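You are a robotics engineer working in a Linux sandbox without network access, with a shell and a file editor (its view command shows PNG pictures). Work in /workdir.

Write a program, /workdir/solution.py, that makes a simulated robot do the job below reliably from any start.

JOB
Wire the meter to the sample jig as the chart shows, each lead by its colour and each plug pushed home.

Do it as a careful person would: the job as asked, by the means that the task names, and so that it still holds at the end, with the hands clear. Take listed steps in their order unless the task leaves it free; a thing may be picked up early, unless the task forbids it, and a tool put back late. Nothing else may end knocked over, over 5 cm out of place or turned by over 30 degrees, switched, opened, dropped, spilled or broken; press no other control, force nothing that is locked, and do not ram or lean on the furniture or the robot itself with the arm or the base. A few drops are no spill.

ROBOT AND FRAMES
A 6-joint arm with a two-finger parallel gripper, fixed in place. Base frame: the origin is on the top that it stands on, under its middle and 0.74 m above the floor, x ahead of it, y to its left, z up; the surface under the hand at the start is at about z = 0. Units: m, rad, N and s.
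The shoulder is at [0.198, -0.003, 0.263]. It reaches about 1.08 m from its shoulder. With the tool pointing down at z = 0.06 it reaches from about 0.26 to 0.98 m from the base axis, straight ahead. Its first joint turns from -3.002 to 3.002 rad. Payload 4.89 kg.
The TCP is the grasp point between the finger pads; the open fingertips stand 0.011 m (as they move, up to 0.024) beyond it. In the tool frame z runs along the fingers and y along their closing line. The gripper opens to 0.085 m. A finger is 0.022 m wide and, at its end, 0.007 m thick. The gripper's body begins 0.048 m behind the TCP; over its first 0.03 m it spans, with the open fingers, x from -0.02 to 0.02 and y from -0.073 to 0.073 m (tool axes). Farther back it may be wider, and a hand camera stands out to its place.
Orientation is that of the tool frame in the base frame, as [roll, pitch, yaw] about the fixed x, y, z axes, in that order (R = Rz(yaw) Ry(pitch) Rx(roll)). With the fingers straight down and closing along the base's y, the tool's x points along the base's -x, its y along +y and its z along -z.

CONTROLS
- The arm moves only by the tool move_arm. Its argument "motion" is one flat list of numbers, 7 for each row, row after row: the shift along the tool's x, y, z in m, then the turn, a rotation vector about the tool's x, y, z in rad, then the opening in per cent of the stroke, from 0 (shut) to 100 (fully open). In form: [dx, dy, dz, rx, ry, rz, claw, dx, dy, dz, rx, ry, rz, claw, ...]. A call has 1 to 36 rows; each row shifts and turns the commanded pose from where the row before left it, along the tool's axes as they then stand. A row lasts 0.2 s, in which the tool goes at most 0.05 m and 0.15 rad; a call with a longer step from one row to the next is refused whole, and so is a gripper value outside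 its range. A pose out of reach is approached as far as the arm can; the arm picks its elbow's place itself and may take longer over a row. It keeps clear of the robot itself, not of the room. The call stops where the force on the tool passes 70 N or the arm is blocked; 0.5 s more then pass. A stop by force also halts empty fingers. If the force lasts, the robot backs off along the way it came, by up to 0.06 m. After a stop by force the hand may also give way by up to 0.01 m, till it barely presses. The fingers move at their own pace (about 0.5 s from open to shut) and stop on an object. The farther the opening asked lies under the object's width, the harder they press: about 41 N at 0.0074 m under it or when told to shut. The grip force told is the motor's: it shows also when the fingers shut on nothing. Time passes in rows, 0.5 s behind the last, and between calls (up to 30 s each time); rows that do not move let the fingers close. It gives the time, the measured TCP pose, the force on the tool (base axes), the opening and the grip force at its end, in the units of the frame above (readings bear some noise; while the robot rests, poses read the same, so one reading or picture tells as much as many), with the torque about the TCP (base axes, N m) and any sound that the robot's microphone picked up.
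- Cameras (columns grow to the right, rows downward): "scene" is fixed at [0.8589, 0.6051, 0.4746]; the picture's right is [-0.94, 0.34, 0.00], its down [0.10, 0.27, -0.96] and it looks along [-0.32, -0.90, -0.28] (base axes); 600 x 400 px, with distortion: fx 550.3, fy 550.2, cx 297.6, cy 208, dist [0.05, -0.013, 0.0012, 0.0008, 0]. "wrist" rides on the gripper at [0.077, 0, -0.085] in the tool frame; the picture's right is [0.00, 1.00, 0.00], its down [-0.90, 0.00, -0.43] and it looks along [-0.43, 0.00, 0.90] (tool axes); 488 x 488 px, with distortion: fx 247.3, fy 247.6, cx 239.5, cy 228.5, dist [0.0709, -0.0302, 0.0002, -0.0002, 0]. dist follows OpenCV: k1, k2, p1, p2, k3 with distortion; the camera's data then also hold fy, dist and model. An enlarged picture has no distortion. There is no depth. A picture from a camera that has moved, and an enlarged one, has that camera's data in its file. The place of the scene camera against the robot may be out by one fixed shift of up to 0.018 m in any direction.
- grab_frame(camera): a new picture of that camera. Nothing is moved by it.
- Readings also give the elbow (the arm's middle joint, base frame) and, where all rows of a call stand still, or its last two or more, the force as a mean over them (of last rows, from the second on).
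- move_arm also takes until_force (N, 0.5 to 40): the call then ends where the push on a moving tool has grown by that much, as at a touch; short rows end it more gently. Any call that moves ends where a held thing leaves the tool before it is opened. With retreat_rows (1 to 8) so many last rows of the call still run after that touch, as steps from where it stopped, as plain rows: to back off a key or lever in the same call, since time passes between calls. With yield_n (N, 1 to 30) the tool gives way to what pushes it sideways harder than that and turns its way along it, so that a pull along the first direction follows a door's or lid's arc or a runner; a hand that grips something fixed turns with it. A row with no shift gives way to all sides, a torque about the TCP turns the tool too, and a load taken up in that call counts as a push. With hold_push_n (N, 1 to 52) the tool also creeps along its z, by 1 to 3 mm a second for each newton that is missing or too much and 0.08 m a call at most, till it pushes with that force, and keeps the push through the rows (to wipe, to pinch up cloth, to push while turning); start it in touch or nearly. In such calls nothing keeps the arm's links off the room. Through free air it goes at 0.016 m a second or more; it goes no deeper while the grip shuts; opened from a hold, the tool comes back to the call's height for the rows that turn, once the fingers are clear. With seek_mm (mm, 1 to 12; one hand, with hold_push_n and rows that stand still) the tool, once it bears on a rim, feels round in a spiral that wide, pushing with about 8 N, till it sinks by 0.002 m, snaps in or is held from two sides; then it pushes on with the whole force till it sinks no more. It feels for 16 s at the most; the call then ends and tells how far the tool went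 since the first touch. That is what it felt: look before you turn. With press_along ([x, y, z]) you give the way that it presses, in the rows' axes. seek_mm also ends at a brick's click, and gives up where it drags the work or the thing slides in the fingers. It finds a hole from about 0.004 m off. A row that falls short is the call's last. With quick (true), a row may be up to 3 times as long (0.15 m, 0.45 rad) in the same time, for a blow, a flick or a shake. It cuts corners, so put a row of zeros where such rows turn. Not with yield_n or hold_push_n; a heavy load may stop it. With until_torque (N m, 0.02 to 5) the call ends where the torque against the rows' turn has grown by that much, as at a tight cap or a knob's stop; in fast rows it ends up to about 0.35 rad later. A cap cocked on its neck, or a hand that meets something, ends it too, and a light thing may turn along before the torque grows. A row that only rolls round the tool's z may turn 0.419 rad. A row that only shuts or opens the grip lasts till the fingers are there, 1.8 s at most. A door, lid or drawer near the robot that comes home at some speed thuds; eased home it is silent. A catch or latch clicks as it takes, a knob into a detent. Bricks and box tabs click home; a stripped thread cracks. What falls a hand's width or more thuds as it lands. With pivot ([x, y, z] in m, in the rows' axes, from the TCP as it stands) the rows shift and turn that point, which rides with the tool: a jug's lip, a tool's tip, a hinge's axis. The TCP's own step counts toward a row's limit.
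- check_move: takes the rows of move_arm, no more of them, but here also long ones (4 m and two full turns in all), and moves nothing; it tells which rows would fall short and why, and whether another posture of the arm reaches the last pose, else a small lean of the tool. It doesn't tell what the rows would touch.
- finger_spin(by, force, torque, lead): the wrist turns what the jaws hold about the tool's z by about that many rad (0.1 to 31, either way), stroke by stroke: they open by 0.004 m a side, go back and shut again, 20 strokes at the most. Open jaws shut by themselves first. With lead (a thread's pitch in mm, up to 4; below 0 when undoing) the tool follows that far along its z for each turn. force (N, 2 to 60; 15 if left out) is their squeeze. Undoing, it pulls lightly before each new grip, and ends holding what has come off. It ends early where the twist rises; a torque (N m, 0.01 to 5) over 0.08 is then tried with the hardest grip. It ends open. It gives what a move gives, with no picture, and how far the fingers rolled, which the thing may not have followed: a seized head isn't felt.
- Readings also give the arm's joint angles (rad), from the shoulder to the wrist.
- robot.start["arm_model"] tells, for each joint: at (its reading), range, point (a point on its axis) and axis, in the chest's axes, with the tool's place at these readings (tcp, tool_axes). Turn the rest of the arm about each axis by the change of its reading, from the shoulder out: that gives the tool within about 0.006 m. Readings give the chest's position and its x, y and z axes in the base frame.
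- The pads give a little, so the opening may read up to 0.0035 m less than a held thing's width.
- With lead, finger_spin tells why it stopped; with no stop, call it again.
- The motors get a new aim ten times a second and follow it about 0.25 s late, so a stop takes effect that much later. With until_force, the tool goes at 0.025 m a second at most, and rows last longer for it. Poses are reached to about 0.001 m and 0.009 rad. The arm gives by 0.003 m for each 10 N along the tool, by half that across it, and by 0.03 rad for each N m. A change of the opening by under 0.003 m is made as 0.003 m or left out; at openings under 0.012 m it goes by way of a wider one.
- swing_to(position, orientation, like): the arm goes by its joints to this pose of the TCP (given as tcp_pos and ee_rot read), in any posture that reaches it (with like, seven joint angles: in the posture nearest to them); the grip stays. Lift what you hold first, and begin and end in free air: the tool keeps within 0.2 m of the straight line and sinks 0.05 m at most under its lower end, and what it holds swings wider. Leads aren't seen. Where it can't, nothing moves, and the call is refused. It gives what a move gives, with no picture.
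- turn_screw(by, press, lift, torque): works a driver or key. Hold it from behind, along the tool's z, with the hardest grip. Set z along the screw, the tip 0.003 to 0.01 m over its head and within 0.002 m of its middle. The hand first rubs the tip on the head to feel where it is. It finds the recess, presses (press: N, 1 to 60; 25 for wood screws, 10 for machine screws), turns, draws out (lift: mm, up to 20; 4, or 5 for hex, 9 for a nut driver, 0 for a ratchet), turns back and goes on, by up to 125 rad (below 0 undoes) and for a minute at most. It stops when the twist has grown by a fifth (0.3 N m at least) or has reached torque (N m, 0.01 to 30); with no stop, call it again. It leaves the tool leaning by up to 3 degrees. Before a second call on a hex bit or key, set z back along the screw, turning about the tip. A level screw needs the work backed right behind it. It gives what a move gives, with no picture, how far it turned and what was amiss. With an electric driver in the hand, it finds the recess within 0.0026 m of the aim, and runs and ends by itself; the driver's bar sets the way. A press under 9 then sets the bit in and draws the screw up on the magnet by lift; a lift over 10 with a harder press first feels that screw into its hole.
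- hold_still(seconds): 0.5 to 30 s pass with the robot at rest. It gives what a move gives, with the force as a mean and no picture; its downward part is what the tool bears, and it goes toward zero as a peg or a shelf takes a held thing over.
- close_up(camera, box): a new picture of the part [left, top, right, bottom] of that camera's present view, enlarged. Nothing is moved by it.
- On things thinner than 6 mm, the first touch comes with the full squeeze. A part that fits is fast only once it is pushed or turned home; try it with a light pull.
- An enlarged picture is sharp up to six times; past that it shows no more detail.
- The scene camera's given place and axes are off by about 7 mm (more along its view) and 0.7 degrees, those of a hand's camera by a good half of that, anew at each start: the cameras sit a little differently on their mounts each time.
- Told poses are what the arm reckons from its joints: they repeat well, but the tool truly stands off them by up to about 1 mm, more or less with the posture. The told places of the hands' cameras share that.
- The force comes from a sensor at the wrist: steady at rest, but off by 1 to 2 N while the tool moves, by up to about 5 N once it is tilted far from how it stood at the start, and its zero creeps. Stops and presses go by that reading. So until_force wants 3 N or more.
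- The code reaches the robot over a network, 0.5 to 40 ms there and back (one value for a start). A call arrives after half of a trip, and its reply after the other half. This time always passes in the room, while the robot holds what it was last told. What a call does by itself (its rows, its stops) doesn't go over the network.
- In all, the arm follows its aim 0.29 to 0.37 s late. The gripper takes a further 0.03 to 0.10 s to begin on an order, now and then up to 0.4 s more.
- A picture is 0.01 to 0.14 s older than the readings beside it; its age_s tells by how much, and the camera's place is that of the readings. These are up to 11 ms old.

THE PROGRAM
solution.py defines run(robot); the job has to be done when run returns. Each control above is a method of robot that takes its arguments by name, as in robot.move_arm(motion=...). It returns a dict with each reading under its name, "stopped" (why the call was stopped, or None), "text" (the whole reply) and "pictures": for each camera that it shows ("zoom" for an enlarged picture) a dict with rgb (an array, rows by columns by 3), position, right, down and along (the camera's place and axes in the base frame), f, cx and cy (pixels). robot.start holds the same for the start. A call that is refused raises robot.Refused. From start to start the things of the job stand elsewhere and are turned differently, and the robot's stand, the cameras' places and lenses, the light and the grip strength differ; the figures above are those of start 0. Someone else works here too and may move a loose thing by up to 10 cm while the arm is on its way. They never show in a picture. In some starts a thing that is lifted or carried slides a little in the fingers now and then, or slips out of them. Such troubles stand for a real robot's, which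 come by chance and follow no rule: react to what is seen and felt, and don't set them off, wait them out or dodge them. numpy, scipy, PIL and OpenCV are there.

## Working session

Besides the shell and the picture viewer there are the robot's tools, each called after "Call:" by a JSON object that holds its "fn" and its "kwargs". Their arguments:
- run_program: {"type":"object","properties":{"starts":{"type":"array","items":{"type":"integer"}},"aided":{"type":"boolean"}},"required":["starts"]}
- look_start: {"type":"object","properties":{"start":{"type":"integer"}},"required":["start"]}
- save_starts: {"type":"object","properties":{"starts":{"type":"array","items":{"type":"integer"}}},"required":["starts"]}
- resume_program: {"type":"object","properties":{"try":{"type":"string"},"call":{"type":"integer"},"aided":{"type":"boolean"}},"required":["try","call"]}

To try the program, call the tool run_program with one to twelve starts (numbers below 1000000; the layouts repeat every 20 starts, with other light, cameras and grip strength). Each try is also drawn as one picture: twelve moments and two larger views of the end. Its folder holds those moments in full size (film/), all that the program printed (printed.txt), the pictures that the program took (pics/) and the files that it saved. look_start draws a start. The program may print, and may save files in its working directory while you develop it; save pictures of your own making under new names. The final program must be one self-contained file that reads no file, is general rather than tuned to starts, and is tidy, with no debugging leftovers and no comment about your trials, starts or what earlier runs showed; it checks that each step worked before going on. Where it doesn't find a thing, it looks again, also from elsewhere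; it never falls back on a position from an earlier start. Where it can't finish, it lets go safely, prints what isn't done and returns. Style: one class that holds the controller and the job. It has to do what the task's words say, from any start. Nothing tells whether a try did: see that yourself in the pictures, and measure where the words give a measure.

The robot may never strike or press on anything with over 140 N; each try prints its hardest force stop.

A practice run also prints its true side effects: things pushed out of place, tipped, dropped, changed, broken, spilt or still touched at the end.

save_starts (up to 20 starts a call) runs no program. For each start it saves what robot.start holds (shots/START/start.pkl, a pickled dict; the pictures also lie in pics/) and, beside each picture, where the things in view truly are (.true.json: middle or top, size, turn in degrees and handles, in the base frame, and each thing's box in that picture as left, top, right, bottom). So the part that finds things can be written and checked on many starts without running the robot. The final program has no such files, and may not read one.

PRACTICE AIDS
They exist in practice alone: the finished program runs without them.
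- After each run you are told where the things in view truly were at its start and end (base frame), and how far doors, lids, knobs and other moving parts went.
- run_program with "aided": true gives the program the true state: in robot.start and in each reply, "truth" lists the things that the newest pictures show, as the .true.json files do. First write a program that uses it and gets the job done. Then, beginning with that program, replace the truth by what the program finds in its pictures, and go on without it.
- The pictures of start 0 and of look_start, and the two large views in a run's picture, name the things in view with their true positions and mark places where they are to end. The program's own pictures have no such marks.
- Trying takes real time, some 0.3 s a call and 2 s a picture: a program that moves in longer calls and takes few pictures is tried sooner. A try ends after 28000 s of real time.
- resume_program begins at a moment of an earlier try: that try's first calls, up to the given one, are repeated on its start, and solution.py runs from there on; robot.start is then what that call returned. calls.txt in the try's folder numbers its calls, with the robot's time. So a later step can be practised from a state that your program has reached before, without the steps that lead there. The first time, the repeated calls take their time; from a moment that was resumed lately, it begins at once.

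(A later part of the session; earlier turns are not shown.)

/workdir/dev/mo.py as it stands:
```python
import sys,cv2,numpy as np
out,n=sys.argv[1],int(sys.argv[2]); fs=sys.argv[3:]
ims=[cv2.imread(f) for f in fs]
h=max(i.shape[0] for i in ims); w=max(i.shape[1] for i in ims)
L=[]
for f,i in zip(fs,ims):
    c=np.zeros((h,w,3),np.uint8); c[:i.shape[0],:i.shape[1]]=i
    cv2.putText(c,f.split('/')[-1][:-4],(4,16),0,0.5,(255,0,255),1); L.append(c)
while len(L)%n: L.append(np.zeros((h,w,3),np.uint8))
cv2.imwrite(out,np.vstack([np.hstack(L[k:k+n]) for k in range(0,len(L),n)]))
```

```bash
cd /workdir && cat src/e_find.py src/b_hand.py; cat dev/debug.py
```

```text
    # ------------------------------------------------------------------ the instruments

    def find_instruments(self):
        """Finds both rows of sockets, which of them is the jig's, and which way they face."""
        for least in ([-np.inf, -np.inf, LOOKOUT[2]], LOOKOUT):
            self.glide(np.maximum(self.aim[0], least), step=0.04)
        start = self.aim[0]
        rows = find_rows(find_rings(self.robot.start["pictures"]["scene"], start, 0.9, PANEL_HEIGHT))
        targets = [np.mean(rows, axis=(0, 1))] if rows else []
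        targets += sorted(0.6 * level(np.linspace(-1.1, 1.1, 5)), key=lambda target: norm(target - start))
        for target in targets:
            for yaw in (None, heading(target), heading(target) + np.pi / 2):
                if not self.view_from(target, 0.46, UP, yaw):
                    continue
                picture = self.snapshot()
                rows = find_rows(find_rings(picture, target, 0.6, PANEL_HEIGHT))
                if len(rows) == 2:
                    return self.tell_apart(picture, rows)
                if not rows:
                    break
                target = np.mean(rows, axis=(0, 1))
        raise Trouble("the meter and the jig weren't found")

    def tell_apart(self, picture, rows):
        """The jig's blue case lies behind its sockets; the other row is the meter's."""
        across = unit(np.cross(rows[0][4] - rows[0][0], UP))
        blueness = {}
        for k, row in enumerate(rows):
            for way in (-1, 1):
                points = row - way * across * np.array([0.055, 0.09, 0.125])[:, None, None]
                colour = read_pixels(picture["rgb"], project(picture, points)) + 20.0
                blueness[k, way] = np.percentile(colour[..., 2] / colour[..., 0], 70)
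        jig, way = max(blueness, key=blueness.get)
        along = np.cross(UP, way * across)
        self.set_sockets(np.vstack([row[np.argsort(row @ along)] for row in (rows[1 - jig], rows[jig])]))

    def set_sockets(self, sockets):
        along = unit(sockets[4] - sockets[0] + sockets[9] - sockets[5])
        self.sockets = sockets
        self.origin = sockets.mean(axis=0) - PANEL_HEIGHT * UP
        self.bench = np.array([along, np.cross(along, UP), UP])

    def calibrate(self):
        """Measures the sockets and the wrist camera's seat together, from views all round."""
        sightings = []
        for socket, distance, lean, turn in ((7, 0.3, 0.2, 0.0), (7, 0.2, 0.1, -1.4), (7, 0.21, 1.0, 0.2),
                                             (2, 0.21, 1.0, 0.5), (2, 0.2, 0.1, 1.4), (2, 0.3, -0.2, 0.0)):
            if not self.view_from(self.sockets[socket], distance, UP + lean * self.bench[1],
                                  heading(-self.bench[1]) + turn):
                continue
            picture, axes = self.snapshot(), self.measured()[1]
            numbers, pixels = self.sight_sockets(picture)
            if len(numbers) >= 3:
                sightings.append((picture, axes, self.mount_error, numbers, pixels))
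                self.adjust(sightings)
        seen = np.concatenate([[]] + [sighting[3] for sighting in sightings])
        if len(sightings) < 4 or not (seen < 5).any() or not (seen >= 5).any():
            raise Trouble("the sockets couldn't be measured")

    def sight_sockets(self, picture):
        """The numbers of the sockets that a picture shows clearly, and their pixel places."""
        rings = find_rings(picture, self.origin, 0.35, self.sockets[0, 2])
        expected = self.sockets.copy()
        for row in find_rows(rings):
            shifts = row[2] - self.sockets[[2, 7]]
            expected = self.sockets + shifts[norm(shifts).argmin()]
        numbers, pixels = [], []
        for ring in rings:
            distances = norm(expected - ring)
            middle = fit_ring(picture, ring) if distances.min() < 0.015 else None
            if middle is not None:
                numbers.append(distances.argmin())
                pixels.append(project(picture, middle))
        return np.array(numbers), np.array(pixels)

    def adjust(self, sightings):
        """Fits the camera's seat and two straight rows of sockets to all sightings."""
        def rows(x):
            steps = PITCH * np.arange(-2, 3)[:, None] * level(x[5])
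            return np.vstack([[x[0], x[1], x[4]] + steps, [x[2], x[3], x[4]] + steps])

        def misfit(x):
            sockets, plays = rows(x[6:12]), x[12:].reshape(-1, 6)
            terms = [x[:6] / np.repeat([0.004, 0.007], 3), (x[6:12] - first) / 0.02,
                     (plays / np.repeat([0.0004, 0.0008], 3)).ravel()]
            for (picture, axes, known, numbers, pixels), play in zip(sightings, plays):
                view = remounted(picture, axes, x[:6] + play - known)
                scale = norm(sockets[numbers] - view["position"])[:, None] / view["f"]
                terms.append(((project(view, sockets[numbers]) - pixels) * scale / 0.0001).ravel())
            return np.concatenate(terms)

        first = np.r_[self.sockets[2, :2], self.sockets[7], heading(self.bench[0])]
        x = least_squares(misfit, np.r_[self.mount_error, first, np.zeros(6 * len(sightings))],
                          x_scale=0.001, max_nfev=20).x
        self.mount_error = x[:6]
        self.set_sockets(rows(x[6:12]))

    # ------------------------------------------------------------------ the chart

    def read_chart(self):
        """Learns from the chart which two sockets each colour of lead has to join."""
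        for along, lean, distance in ((0, 1.0, 0.42), (-0.13, 1.5, 0.4), (0.13, 0.7, 0.4), (0, 2.0, 0.34)):
            panels = [self.panel_labels(self.sockets[k:k + 5], lean - 1) for k in (0, 5)]
            if not self.view_from(self.spot(along, -0.27, 0.13), distance, UP + lean * self.bench[1],
                                  heading(-self.bench[1])):
                continue
            picture = self.snapshot()
            colours, mapping = find_table(colour_shares(picture["rgb"], self.white))
            if colours:
                corners = table_pixels(mapping, ROW_SIZE * list(product((-0.6, 1.6), (-1, 5))))
                rays = np.c_[(corners - [picture["cx"], picture["cy"]]) / picture["f"], np.ones(4)]
                picture = self.snapshot(picture["position"] + rays @ camera_axes(picture))
                colours, mapping = find_table(colour_shares(picture["rgb"], self.white))
            if colours:
                meter, jig = map(pair_labels, chart_labels(picture, mapping), panels)
                if meter and jig:
                    self.wanted = {colour: (meter[row], 5 + jig[row]) for row, colour in enumerate(colours)}
                    return
        raise Trouble("the chart couldn't be read")

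    def panel_labels(self, sockets, lean):
        """The lettering in front of a row of sockets."""
        labels = sockets + LABEL_OFFSET * self.bench[1]
        self.view_from(labels[2], 0.26, UP + lean * self.bench[1], heading(-self.bench[1]))
        picture = self.snapshot(labels[2] + 0.13 * np.outer([-1, 1], self.bench[0]))
        cells = [plane_grid(label, self.bench[1], self.bench[0], (-0.0125, 0.0125), (-0.022, 0.022), 0.0004)
                 for label in labels]
        return np.array([lettering(read_pixels(picture["rgb"], project(picture, cell))) for cell in cells])

    # ------------------------------------------------------------------ the leads

    def study_bench(self):
        """Takes the bench top's colour and its front edge, and lays out the map's cells."""
        if not self.view_from(self.spot(0, 0.2), 0.4, UP, heading(-self.bench[1])):
            raise Trouble("the bench can't be viewed")
        picture = self.snapshot()
        strip = plane_grid(self.origin, self.bench[1], self.bench[0], (0.08, 0.33), (-0.3, 0.3), 0.001)
        colours = read_pixels(picture["rgb"], project(picture, strip)) + 1.0
        self.white = np.median(colours[:100], axis=(0, 1))
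        ratio = colours / self.white
        bare = (np.ptp(ratio, axis=2) < 0.06 * ratio.mean(axis=2)) & (ratio.mean(axis=2) > 0.6)
        self.table_edge = 0.08 + 0.001 * np.cumsum(bare.mean(axis=1) - 0.25).argmax()
        self.cells = plane_grid(self.origin, self.bench[1], self.bench[0],
                                (CASE_BACK, self.table_edge + 0.025), (-0.58, 0.58), 0.001)
        self.cells[..., 2] = self.ground(self.cells) + 2 * CORD_RADIUS
        self.cell_places = self.on_bench(self.cells)

    def ground(self, points):
        """The height of the bench top, or of an instrument's, under each point."""
        on_case = box_distance(self.on_bench(points) * [1, 1, 0], self.cases()) < 0
        return self.origin[2] + PANEL_HEIGHT * on_case

    def map_pixels(self, points):
        return 1000 * (self.on_bench(points) - self.cell_places[0, 0])[..., :2]

    def survey(self, places=(-0.3, 0.0, 0.3), front=0.115, lean=0.0):
        """Maps the leads from above, finds their loose plugs and notes sockets that stand empty."""
        self.maps = {name: np.zeros(self.cells.shape[:2], np.float32) for name in COLOURS + ["dark", "brass"]}
        self.seen_from = np.full(self.cells.shape[:2], np.inf)
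        for along in sorted(places, reverse=bool(self.on_bench(self.aim[0])[0] > 0)):
            target = self.spot(along, front)
            if self.view_from(target, 0.45, UP + lean * self.bench[1], heading(-self.bench[1])):
                picture = self.close_look(target, 0.23)
                self.add_to_map(picture)
                self.note_empty_sockets(picture)
        self.plugs = {colour: self.loose_plugs(colour) for colour in self.wanted}

    def note_empty_sockets(self, picture):
        """A socket whose whole ring and hole show has no plug in it."""
        for ring in find_rings(picture, self.origin, 0.26, self.sockets[0, 2]):
            self.seated -= {k for k in self.seated if norm(self.sockets[k] - ring) < 0.004}

    def add_to_map(self, picture):
        """Enters what a picture shows better than the earlier ones did."""
        coarse = np.argwhere(in_view(picture, self.cells[::10, ::10]))
        if not len(coarse):
            return
        part = tuple(slice(max(low - 10, 0), high + 10)
                     for low, high in zip(10 * coarse.min(axis=0), 10 * coarse.max(axis=0)))
        cells = self.cells[part]
        rays = cells - picture["position"]
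        local = rays @ self.aim[1]
        at_case_top = cells + rays * (self.sockets[0, 2] - cells[..., 2:]) / rays[..., 2:]
        clear = (local[..., 0] > -0.56 * local[..., 2]) & (self.ground(at_case_top) < cells[..., 2])
        better = clear & in_view(picture, cells, 2) & (norm(rays) < self.seen_from[part])
        self.seen_from[part][better] = norm(rays)[better]
        pixels = project(picture, cells)
        for colour in COLOURS + ["brass"]:
            layer = self.maps["dark" if colour == "black" else colour]
            layer[part][better] = read_pixels(picture["shares"][colour], pixels)[better]
        panel = (self.cell_places[..., 2] > PANEL_HEIGHT) & (self.cell_places[..., 1] > -0.05)
        self.maps["black"] = narrow_parts(np.where(panel | np.isinf(self.seen_from), 1, self.maps["dark"]))

    def open_sockets(self, colour):
        return [k for k in self.wanted[colour] if k not in self.seated]

    def tries(self, plug, step=None):
        """How often a step, or any step, has been tried in vain on a plug where it now lies."""
        return sum(step in (None, tried) and other.colour == plug.colour and norm(other.face - plug.face) < 0.02
                   for tried, other in self.tried)

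    def loose_plugs(self, colour):
        """The plugs of a lead that are still to go in, from left to right."""
        missing = len(self.open_sockets(colour))
        if not missing:
            return []
        plugs = []
        for _, cell, way in find_plugs(self.maps[colour], self.maps["brass"]):
            middle = self.cells[tuple(cell)] + (BODY_RADIUS - 2 * CORD_RADIUS) * UP
            axis = way[0] * self.bench[1] + way[1] * self.bench[0]
            plug = Plug(colour, middle + axis * BODY_LENGTH / 2, axis)
            rear = -0.05 if middle[2] > PANEL_HEIGHT else CASE_BACK
            in_front = rear < self.on_bench(middle)[1] < self.table_edge
            seated = any(norm(middle - self.sockets[k]) < 0.035 for k in self.wanted[colour] if k in self.seated)
            if in_front and not seated and self.tries(plug, self.measure) < 2:
                plugs.append(plug)
        return sorted(plugs[:missing], key=lambda plug: self.on_bench(plug.face)[0])

    def pieces(self, colour):
        """A lead's unbroken pieces on the map, numbered, and the numbers of those with its loose plugs."""
        pieces = ndimage.label(self.maps[colour] > 0.3, np.ones((3, 3)))[0]
        middles = [self.map_pixels(plug.middle) for plug in self.plugs[colour]]
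        return pieces, {pieces[round(row), round(column)] for column, row in middles}

    def covered(self, colour):
        """Whether something lies across a lead: that parts its two plugs on the map."""
        return len(self.pieces(colour)[1]) > 1

    def overhang(self, colour):
        """The width of a loop that a lead has hanging off the bench's front edge."""
        pieces, own = self.pieces(colour)
        rim = np.abs(self.cell_places[..., 1] - self.table_edge + 0.011) < 0.002
        along = self.cell_places[rim & np.isin(pieces, list(own - {0})), 0]
        return np.diff(np.sort(along)).max(initial=0.0)

    def measure(self, plug):
        """A loose plug's exact pose, from two close looks; None if it isn't there."""
        middle = plug.middle
        side = np.cross(plug.axis, UP)
        side *= np.sign(dot(side, self.bench[1]) + 1e-9)
        pictures = []
        for lean in (0.05, 0.7):
            if self.view_from(middle, 0.24, UP + lean * side, heading(-side)):
                pictures.append(self.close_look(middle, 0.06))
                if len(pictures) == 1:
                    self.add_to_map(pictures[0])
        if not pictures:
            return None
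        lift = 0.004 if len(pictures) > 1 else 0.0002
        spread = np.diag([0.006, 0.006, lift, 30 * lift, 30 * lift, 0.25])
        fit, reverse = (fit_plug(pictures, plug.colour, middle + way * BODY_LENGTH / 2, way, spread)
                        for way in (plug.axis, -plug.axis))
        face, axis, match = reverse if reverse[2] > fit[2] + 0.08 else fit
        if match < 0.3:
            return None
        middle = face - axis * BODY_LENGTH / 2
        lying = self.ground(middle) + BODY_RADIUS
        if middle[2] < lying + 0.001 and abs(axis[2]) < 0.13:
            axis = level(heading(axis))
            face = np.r_[middle[:2], lying] + axis * BODY_LENGTH / 2
        return Plug(plug.colour, face, axis)

# The hand, in tool axes.
CAMERA_PLACE = np.array([0.077, 0.0, -0.085])
SIGHT = unit([-0.17, 0.0, 1.0])  # a line of sight that passes clear of the fingers
FINGER_END = 0.024
FINGER_HALF_WIDTH = 0.011
FINGER_THICKNESS = 0.0075
ROBOT_STAND = np.array([[[-0.2, -0.2, -1], [0.22, 0.2, 0.11]]])
LOOKOUT = np.array([0.22, -np.inf, 0.42])  # from here on the hand is over the chart and clear of the robot's body
TRAVEL_GAP = 0.06
VIEW_GAP = 0.03


def hand_spheres(opening):
    """Spheres (x, y, z, radius) that cover the hand at a small opening."""
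    pad = opening / 2
    half = [(x, pad + 0.0035, 0.020, 0.004) for x in (-0.0075, 0.0075)]
    half += [(x, pad + 0.007, z, 0.007) for x in (-0.005, 0.005) for z in (0.012, 0.002, -0.009)]
    for share in np.linspace(0, 1, 5):
        y, z = pad + 0.024 + share * (0.033 - pad), -0.027 - 0.042 * share
        half += [(x, y, z, 0.008) for x in (-0.006, 0.006)]
    half += [(x, 0.012, z, 0.011) for x in (-0.009, 0.009) for z in (-0.028, -0.048, -0.068)]
    half += [(0, 0.026, -0.085, 0.018), (-0.042, 0.008, -0.092, 0.013), (-0.042, 0.008, -0.112, 0.013)]
    spheres = half + [(x, -y, z, r) for x, y, z, r in half]
    spheres += [(0, 0, z, 0.041) for z in (-0.125, -0.16, -0.2)]
    spheres += [(0.079, 0, -0.099, 0.021), (0.053, 0, -0.115, 0.011), (0, 0, -0.255, 0.055)]
    return np.array(spheres)


def box_distance(points, boxes):
    """Distance of points from the nearest of some boxes, each given as (low corner, high corner)."""
    over = np.maximum(boxes[:, 0] - points[..., None, :], points[..., None, :] - boxes[:, 1])
    return (norm(np.maximum(over, 0)) + np.minimum(over.max(axis=-1), 0)).min(axis=-1)



import pickle, time, traceback
np.set_printoptions(precision=4, suppress=True, linewidth=250)
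LOG = open("log.txt", "w"); _print = print; STATE = dict(n=0, w=None)
def print(*a):
    w = STATE["w"]; _print("%5.0f #%d" % (w.reading["time_s"], STATE["n"]) if w else "", *a, file=LOG, flush=True)
def _f(w, x):
    if isinstance(x, Plug):
        if norm(x.face) < 0.08: return "held(%s f=%s tilt=%.1f)" % (x.colour, np.round(x.face * 1000, 1), np.degrees(np.arctan2(-x.axis[0], x.axis[2])))
        a = w.bench @ x.axis
        return "%s(%s h%d p%d)" % (x.colour, np.round(w.on_bench(x.face) * 1000).astype(int), np.degrees(heading(a)), np.degrees(np.arcsin(a[2])))
    if isinstance(x, Grip): return "grip(c%.2f %s o%.1f)" % (x.cost, np.round(w.on_bench(x.place) * 1000).astype(int), x.opening * 1000)
    if isinstance(x, dict): return str(x)
    if isinstance(x, tuple): return "(" + ", ".join(_f(w, y) for y in x) + ")"
    if isinstance(x, list): return "[..]"
    if isinstance(x, np.ndarray): return "arr"
    return "%.4f" % x if isinstance(x, float) else str(x)
def _wrap(name, pre=False):
    f = getattr(Wiring, name)
    def g(w, *a, **k):
        if pre: print(">", name, _f(w, a), k or "")
        r = f(w, *a, **k)
        if not pre: print(name, _f(w, r), "m%.2f rev%.2f" % (STATE.get("m0", 0), STATE.get("m", 0)) if name == "measure" else "m%.2f" % STATE.get("m", 0) if name == "sight_held" else "")
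        return r
    setattr(Wiring, name, g)
for n in ("next_plug", "measure", "take", "in_hand", "sight_held", "free_place"): _wrap(n)
for n in ("plug_in", "shift_plug", "pull_cord", "lay_down", "draw_out"): _wrap(n, True)
_shake = Wiring.shake_off
def shake_off(w):
    a = w.snapshot()["rgb"]; _shake(w); cv2.imwrite("shake_%03d.jpg" % STATE["n"], np.hstack([a, w.snapshot()["rgb"]])[..., ::-1])
Wiring.shake_off = shake_off
_fit = fit_plug
def fit_plug(pictures, colour, face, axis, spread, pin=True, sides=True):
    r = _fit(pictures, colour, face, axis, spread, pin, sides); STATE["m0"] = STATE.get("m", 0); STATE["m"] = r[2]
    ims = []
    for p in pictures:
        im = p["rgb"].copy()
        for q in project(p, outline(r[0], r[1], p["position"], 0, sides)): cv2.circle(im, tuple(np.round(q).astype(int).tolist()), 2, (255, 0, 255), -1)
        ims.append(im)
    if STATE.get("fitn") != STATE["n"]: cv2.imwrite("fit_%03d%s.jpg" % (STATE["n"], colour if sides and not pin else ""), np.hstack(ims)[..., ::-1])
    STATE["fitn"] = STATE["n"]
    if len(spread) < 6: pickle.dump(([{k: v for k, v in p.items() if k != "shares"} for p in pictures], colour, face, axis, spread, STATE["w"].white, STATE["w"].hand(), STATE.get("truth")), open("fit_%03d.pkl" % STATE["n"], "wb"))
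    return r
_survey = Wiring.survey
class Enough(BaseException): pass
def survey(w, *a, **k):
    if w.reading["time_s"] > LIMIT or sum(w.setbacks.values()) > SETBACKS: raise Enough()
    _survey(w, *a, **k)
    pal = dict(red=(255, 0, 0), yellow=(255, 255, 0), blue=(60, 90, 255), green=(0, 255, 0), black=(255, 255, 255))
    im = np.clip(sum(w.maps[c][..., None] * np.array(pal[c]) for c in COLOURS) + 40 * np.isinf(w.seen_from)[..., None] + 25 * (w.cells[..., 2:] > 0.03), 0, 255).astype("uint8")
    for p in sum(w.plugs.values(), []):
        cv2.arrowedLine(im, *[tuple(w.map_pixels(p.face + d * p.axis).round().astype(int).tolist()) for d in (-0.03, 0.02)], (255, 0, 255), 1)
    cv2.imwrite("map_%03d.png" % STATE["n"], im[..., ::-1])
    print("survey", {c[:3]: (len(p), int(w.covered(c))) for c, p in w.plugs.items() if w.open_sockets(c)})
Wiring.survey = survey
import zlib
_measure = Wiring.measure
def measure(w, plug):
    r = _measure(w, plug)
    d = {k: v for k, v in w.__dict__.items() if k not in ("robot", "cells", "cell_places", "seen_from", "maps", "reading", "tried")}
    d["maps"] = {k: (v * 255).astype("uint8") for k, v in w.maps.items()}; d["reading"] = {k: v for k, v in w.reading.items() if k != "pictures"}
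    d["plugs"] = {c: [tuple(p) for p in P] for c, P in w.plugs.items()}; d["seen"] = r and tuple(r)
    open("state_%03d.z" % STATE["n"], "wb").write(zlib.compress(pickle.dumps(d), 1))
    return r
Wiring.measure = measure
_inspect = Wiring.inspect_socket
def inspect_socket(w, socket, window):
    snap = w.snapshot; got = []
    w.snapshot = lambda p=None: got.append(snap(p)) or got[-1]
    r = _inspect(w, socket, window); del w.snapshot
    im = got[0]["rgb"].copy()
    if r[1] is not None: cv2.arrowedLine(im, *[tuple(project(got[0], r[0] + d * r[1]).round().astype(int).tolist()) for d in (0, 0.02)], (255, 0, 255), 2)
    cv2.imwrite(("ring_%03d.jpg" if window < 1 else "top_%03d.jpg") % STATE["n"], im[..., ::-1])
    print("ring" if window < 1 else "top", socket, None if r[1] is None else np.round(w.bench @ r[1], 1)[:2])
    return r
Wiring.inspect_socket = inspect_socket
_bear = Wiring.bear_down
def bear_down(w, socket, force, *a):
    r = _bear(w, socket, force, *a); print("press", force, w.reading["gripper_width"], round(r * 1000, 1), w.reading["wrist_force"], "snap" in w.heard); return r
Wiring.bear_down = bear_down
for n in ("enter", "pull_out"): _wrap(n)
class Spy:
    def __init__(s, r): s.r = r; s.start = r.start; s.Refused = r.Refused
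    def __getattr__(s, n):
        f = getattr(s.r, n)
        def g(**k):
            r = f(**k); STATE["n"] += 1
            if "truth" in r: STATE["truth"] = r["truth"]
            odd = [x for x in r["text"].split("\n") if x.startswith("heard") and "snap" not in x or "reach" in x or (x.startswith("stopped") and "as was asked" not in x)]
            if odd: print("!!", [x[:150] for x in odd])
            return r
        return g
def run(robot):
    w = STATE["w"] = Wiring(Spy(robot)); t0 = time.time()
    try: w.wire()
    except Enough: print("ENOUGH")
    except Exception: print(traceback.format_exc()); _print(traceback.format_exc()[-400:])
    print("end", w.wanted, w.origin, w.table_edge); _print("seated", len(w.seated), "real %d" % (time.time() - t0), w.setbacks)
LIMIT = 900; SETBACKS = 6
```

View /workdir/runs/038_start142/map_657.png

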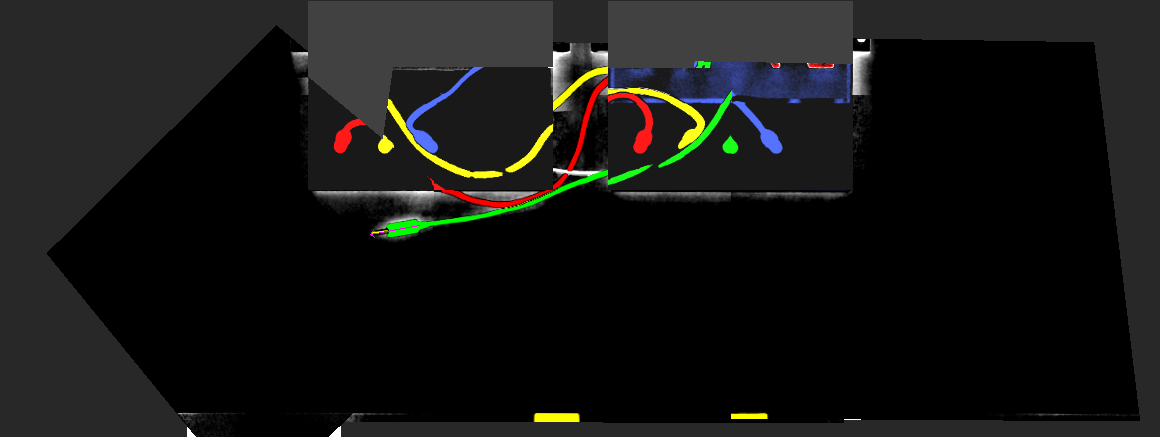

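```bash
cd /workdir && cat dev/st.py dev/t33.py dev/res.py dev/x7.py dev/x5.py; cat src/a_head.py | head -60
```

```text
import pickle,glob,zlib,sys,time
exec(''.join(open(f).read() for f in sorted(glob.glob('/workdir/src/[a-z]_*.py'))))
exec(open('/workdir/dev/lib.py').read().split('\n',2)[2])
def state(f):
    d=pickle.loads(zlib.decompress(open('/workdir/runs/'+f+'.z','rb').read())); w=Wiring.__new__(Wiring); w.__dict__.update(d)
    w.maps={k:v.astype('f')/255 for k,v in w.maps.items()}; w.plugs={c:[Plug(*p) for p in P] for c,P in w.plugs.items()}; w.seen=d['seen'] and Plug(*d['seen'])
    w.cells=plane_grid(w.origin,w.bench[1],w.bench[0],(CASE_BACK,w.table_edge+0.025),(-0.58,0.58),0.001); w.cells[...,2]=w.ground(w.cells)+2*CORD_RADIUS; w.cell_places=w.on_bench(w.cells)
    return w
exec(open('/workdir/dev/st.py').read())
def f(p): return p.colour,(w.on_bench(p.face)*1000).round(),np.degrees(heading(w.bench@p.axis)).round()
for n in ('030_start62','031_start142','031_start82','031_start102','031_start122'):
    w=state(n+'/state_050'); w.tried=[]
    p,s=w.next_plug(); print(n,f(p),s)
    for p in w.plugs['blue']:
        c=w.clutter('blue',p); print('   ',f(p),[g and round(g.cost,2) for g in (w.plugging_grip(p,c),w.shifting_grip(p,c),w.endwise_grip(p,c))])

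def resumed(robot, name):
    d = pickle.loads(zlib.decompress(open("/workdir/runs/" + name + ".z", "rb").read()))
    w = Wiring.__new__(Wiring); w.__dict__.update(d); w.robot = Spy(robot); w.reading = robot.start; w.aim = w.measured()
    w.maps = {k: v.astype("f") / 255 for k, v in w.maps.items()}; w.plugs = {c: [Plug(*p) for p in P] for c, P in w.plugs.items()}; w.seen = d["seen"] and Plug(*d["seen"])
    w.cells = plane_grid(w.origin, w.bench[1], w.bench[0], (CASE_BACK, w.table_edge + 0.025), (-0.58, 0.58), 0.001); w.cells[..., 2] = w.ground(w.cells) + 2 * CORD_RADIUS; w.cell_places = w.on_bench(w.cells)
    w.tried = []; w.maps.setdefault("brass", w.maps["yellow"].copy()); w.seen_from = np.full(w.cells.shape[:2], 0.5); STATE["w"] = w
    return w
def scene(w, point, r=0.04):
    p = w.robot.grab_frame(camera="scene")["pictures"]["scene"]; c = project(p, point); h = max(r * p["f"] / norm(point - p["position"]), 34)
    z = w.robot.close_up(camera="scene", box=[float(x) for x in np.r_[c - [1.5 * h, h], c + [1.5 * h, h]]])["pictures"]["zoom"]
    cv2.imwrite("scene_%03d.jpg" % STATE["n"], z["rgb"][..., ::-1])
def tplugs(colour):
    return [np.round(np.array(t["centre"]) * 1000, 1) for t in STATE.get("truth", []) if t["name"] == colour + " plug"]
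def run(robot):
    try: experiment(robot)
    except Enough: print("ENOUGH")
    except Exception: print(traceback.format_exc()); _print(traceback.format_exc()[-600:])
def experiment(robot):
    for cam in ("scene", "wrist"):
        r = robot.grab_frame(camera=cam)
        _print([(t["name"], t.get("centre", t.get("middle"))) for t in r["truth"] if "blue plug" in t["name"]])
    p = robot.grab_frame(camera="scene")["pictures"]["scene"]; c = project(p, np.array([0.33, -0.65, 0.06])); h = 34
    z = robot.close_up(camera="scene", box=[float(x) for x in np.r_[c - [1.5 * h, h], c + [1.5 * h, h]]])["pictures"]["zoom"]
    cv2.imwrite("scene.jpg", z["rgb"][..., ::-1])
def experiment(robot):
    w = resumed(robot, "024_start57/state_559"); w.opening = 0.0
    socket = 7; colour = "green"
    t = np.radians(55); held = Plug(colour, np.array([-0.0105, 0.0, 0.034]), np.array([-np.sin(t), 0, np.cos(t)]))
    middle = w.sockets[socket]; look = lambda: scene(w, middle + 0.025 * UP, 0.06)
    wig = w.wiggle
    def wiggle(held, point):
        w.move_pin(held, point); look(); wig(held, point); look()
    w.wiggle = wiggle
    depth = w.enter(held, socket, w.aim[1], -w.bench[1] if SWEEP else None, 0); look()
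    print(w.press_home(socket, PIN_LENGTH - depth)); look()
SWEEP = False
"""Wires a meter to a sample jig with five banana leads, as the chart behind them shows."""

from collections import namedtuple
from functools import partial
from itertools import product

import cv2
import numpy as np
from scipy import ndimage
from scipy.optimize import least_squares, linear_sum_assignment
from scipy.spatial.transform import Rotation

UP = np.array([0.0, 0.0, 1.0])
STROKE = 0.085

# The two instruments: each has a row of five ringed sockets on a level panel.
PITCH = 0.045
RING_RADIUS = 0.009
PANEL_HEIGHT = 0.0484
CASE_HALF_LENGTH = 0.1225
CASE_FRONT = 0.045  # from the row of sockets
CASE_BACK = -0.145
CLAMP_HEIGHT = 0.09


def unit(vector):
    vector = np.asarray(vector, float)
    return vector / np.maximum(np.linalg.norm(vector, axis=-1, keepdims=True), 1e-12)


def norm(vector):
    return np.linalg.norm(vector, axis=-1)


def wrap(angle):
    return (angle + np.pi) % (2 * np.pi) - np.pi


def heading(vector):
    return np.arctan2(vector[..., 1], vector[..., 0])


def level(angle):
    """The level unit vector with this heading."""
    return np.stack([np.cos(angle), np.sin(angle), np.zeros_like(angle, dtype=float)], -1)


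def dot(a, b):
    return np.sum(a * b, axis=-1)


def turned(vector, axis, angle):
    """The vector turned about a unit axis."""
    angle = np.asarray(angle)[..., None]
    along = axis * dot(axis, vector)[..., None]
    return along + (vector - along) * np.cos(angle) + np.cross(axis, vector) * np.sin(angle)


def angle_about(a, b, axis):
    """The turn about a unit axis that takes a to b."""
```

```bash
cd /workdir && cat runs/038_start104/log.txt | cut -c1-220 | tail -60; cat runs/038_start104/printed.txt
```

```text
  828 #554 next_plug (black([-159  163    6] h175 p0), 3) 
  835 #560 measure black([-160  164    6] h175 p0) m0.65 rev0.44
  835 #560 > plug_in (black([-160  164    6] h175 p0), grip(c0.00 [-131  161   27] o19.5)) {'socket': 3}
  839 #563 top 3 None
  848 #569 take 0.0129 
  848 #569 in_hand held(black f=[-11.3  -0.   33.5] tilt=55.2) 
  854 #573 sight_held held(black f=[-10.6  -0.8  34.6] tilt=53.9) m0.71
  857 #576 ring 3 None
  872 #581 enter 0.0114 
  877 #585 press 5 0.0091 6.7 [0.2, -0.9, 1.6] False
  880 #587 press 32 0.0073 2.1 [2.7, 4.1, 32.3] True
  882 #588 press 50 0.0077 0.2 [3.6, 6.2, 49.6] True
  884 #589 press 3 0.0077 0.2 [1.5, -3.1, 1.6] True
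  910 #608 survey {'gre': (2, 0)}
  910 #608 next_plug (green([191  63   6] h-9 p0), 7) 
  916 #614 measure green([190  64   6] h-9 p0) m0.71 rev0.48
  916 #614 > shift_plug (green([190  64   6] h-9 p0), grip(c1.00 [175  66  32] o37.0)) 
  916 #614 free_place green([198 115   6] h0 p0) 
  930 #621 take 0.0301 
  930 #621 in_hand held(green f=[  0.1 -15.   27.6] tilt=81.5) 
  932 #622 > lay_down (held(green f=[  0.1 -15.   27.6] tilt=81.5), green([198 115   6] h0 p0), 0.0050) 
  964 #642 survey {'gre': (2, 0)}
  964 #642 next_plug (green([-359  159    6] h170 p0), 4) 
  970 #648 measure green([-359  158    6] h171 p0) m0.71 rev0.49
  970 #648 > plug_in (green([-359  158    6] h171 p0), grip(c0.00 [-331  155   27] o19.5)) {'socket': 4}
  975 #651 top 4 None
  984 #657 take 0.0129 
  984 #657 in_hand held(green f=[-11.3   0.   32.8] tilt=54.9) 
  990 #661 sight_held held(green f=[-10.6  -0.7  34.1] tilt=53.0) m0.73
  993 #664 ring 4 [ 0.3 -1. ]
  993 #665 sight_held held(green f=[-11.   -0.9  33.8] tilt=53.9) m0.74
 1015 #676 sight_held held(green f=[-10.8  -0.8  33.9] tilt=54.3) m0.74
 1020 #679 enter 0.0096 
 1024 #683 press 5 0.0088 8.0 [-1.0, -1.2, 1.6] False
 1027 #685 press 32 0.0073 2.1 [1.3, 1.1, 31.9] True
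 1029 #686 press 50 0.0077 0.2 [1.8, 7.8, 51.2] True
 1031 #687 press 3 0.0077 0.2 [-0.7, -1.3, 5.1] True
 1057 #706 survey {'gre': (1, 0)}
 1057 #706 next_plug (green([220  85   6] h-4 p0), 7) 
 1064 #712 measure green([219  86   6] h-4 p0) m0.72 rev0.49
 1064 #712 > plug_in (green([219  86   6] h-4 p0), grip(c0.24 [191  88  27] o21.6)) {'socket': 7}
 1067 #715 top 7 [-0.1 -1. ]
 1077 #721 take 0.0129 
 1077 #721 in_hand held(green f=[-11.9   0.   33.4] tilt=55.4) 
 1084 #725 sight_held held(green f=[-11.5  -0.4  34.2] tilt=53.6) m0.74
 1087 #728 ring 7 None
 1087 #729 sight_held held(green f=[-11.7  -0.5  33.9] tilt=54.5) m0.74
 1108 #740 sight_held held(green f=[-11.6  -0.8  34. ] tilt=54.8) m0.74
 1113 #743 enter 0.0106 
 1118 #747 press 5 0.0088 7.4 [-0.8, -1.1, 1.4] False
 1121 #749 press 32 0.0066 4.1 [0.0, 2.2, 31.5] False
 1123 #750 press 50 0.0073 1.7 [-1.4, 4.8, 53.3] False
 1124 #751 press 3 0.0073 3.4 [-1.9, -1.2, 1.5] False
 1129 #755 press 5 0.0101 3.2 [-1.4, -1.3, 4.3] False
 1132 #757 press 32 0.0073 2.1 [-4.1, 1.8, 33.8] False
 1132 #758 !! ['stopped in row 4: the force on the tool passed its limit at 98 N (the readings are from after the stop); the commanded pose is now the measured one']
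 1133 #758 press 50 0.0073 2.1 [-2.8, -0.5, 4.3] True
 1135 #759 press 3 0.0073 2.0 [-3.9, 0.2, 3.3] True
 1160 #777 All five leads are wired as the chart shows.
 1160 #777 end {'red': (0, 5), 'yellow': (1, 6), 'blue': (2, 8), 'black': (3, 9), 'green': (4, 7)} [ 0.3304 -0.5007 -0.0004] 0.269
seated 10 real 2390 {'red': 0, 'yellow': 0, 'blue': 0, 'green': 0, 'black': 0}
```

View /workdir/runs/038_start142/fit_663.jpg

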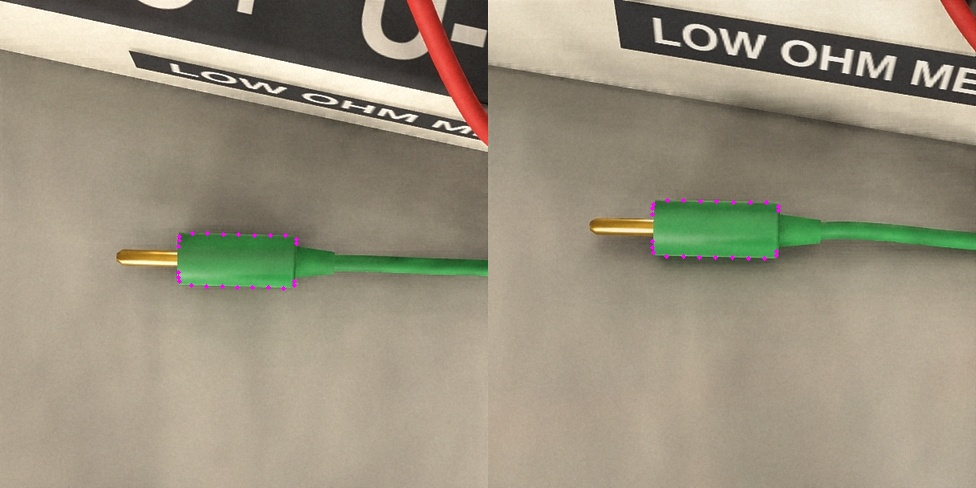

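```bash
cd /workdir && ls runs/038_start104 | grep -E "_(7[0-9][0-9])" ; ls runs/038_start104/film; python dev/mo.py /tmp/m.jpg 3 runs/038_start104/top_715.jpg runs/038_start104/ring_728.jpg runs/038_start104/fit_729.jpg runs/038_start104/fit_740.jpg; sed -n 725,765p runs/038_start104/calls.txt | cut -c1-200; grep -h "press 3 " runs/038_start104/log.txt
```

```text
fit_712.jpg
fit_725.jpg
fit_725.pkl
fit_729.jpg
fit_729.pkl
fit_740.jpg
fit_740.pkl
map_706.png
ring_728.jpg
shake_768.jpg
state_712.z
top_715.jpg
00_0s.png
01_37s.png
02_78s.png
03_138s.png
04_202s.png
05_279s.png
06_385s.png
07_538s.png
08_705s.png
09_872s.png
10_1026s.png
11_1160s.png
725 1083.7 s close_up
726 1085.8 s move_arm
727 1086.7 s move_arm
728 1086.7 s close_up
729 1086.8 s close_up
730 1087.7 s move_arm
731 1088.7 s move_arm
732 1090.3 s move_arm
733 1093.4 s move_arm
734 1094.2 s move_arm
735 1097.2 s move_arm
736 1098.7 s move_arm
737 1099.5 s move_arm
738 1100.3 s move_arm
739 1108.3 s move_arm
740 1108.3 s close_up
741 1109.2 s move_arm
742 1110.1 s move_arm
743 1113.3 s move_arm
744 1114.3 s move_arm
745 1115.8 s move_arm
746 1116.8 s move_arm
747 1118.0 s move_arm
748 1119.1 s move_arm
749 1120.9 s move_arm
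750 1122.7 s move_arm
751 1124.5 s move_arm
752 1125.6 s move_arm
753 1126.4 s move_arm
754 1127.4 s move_arm
755 1128.7 s move_arm
756 1130.3 s move_arm
757 1132.1 s move_arm
758 1133.4 s move_arm
759 1135.3 s move_arm
760 1136.3 s move_arm
761 1137.1 s move_arm
762 1139.3 s move_arm
763 1139.4 s grab_frame
764 1142.0 s move_arm
765 1144.5 s move_arm
  112 #82 press 3 0.0073 0.0 [5.6, -1.4, 3.2] True
  195 #138 press 3 0.0077 0.3 [1.8, -1.1, 1.5] True
  279 #194 press 3 0.0077 0.0 [1.9, -2.1, 4.5] True
  416 #283 press 3 0.0077 -0.3 [-0.3, -1.4, 2.3] True
  557 #373 press 3 0.0077 0.2 [2.1, -2.1, 1.7] True
  639 #429 press 3 0.0073 -0.3 [-1.1, -0.4, 2.8] True
  754 #502 press 3 0.0073 0.3 [-1.0, -0.6, 1.7] True
  884 #589 press 3 0.0077 0.2 [1.5, -3.1, 1.6] True
 1031 #687 press 3 0.0077 0.2 [-0.7, -1.3, 5.1] True
 1124 #751 press 3 0.0073 3.4 [-1.9, -1.2, 1.5] False
 1135 #759 press 3 0.0073 2.0 [-3.9, 0.2, 3.3] True
```

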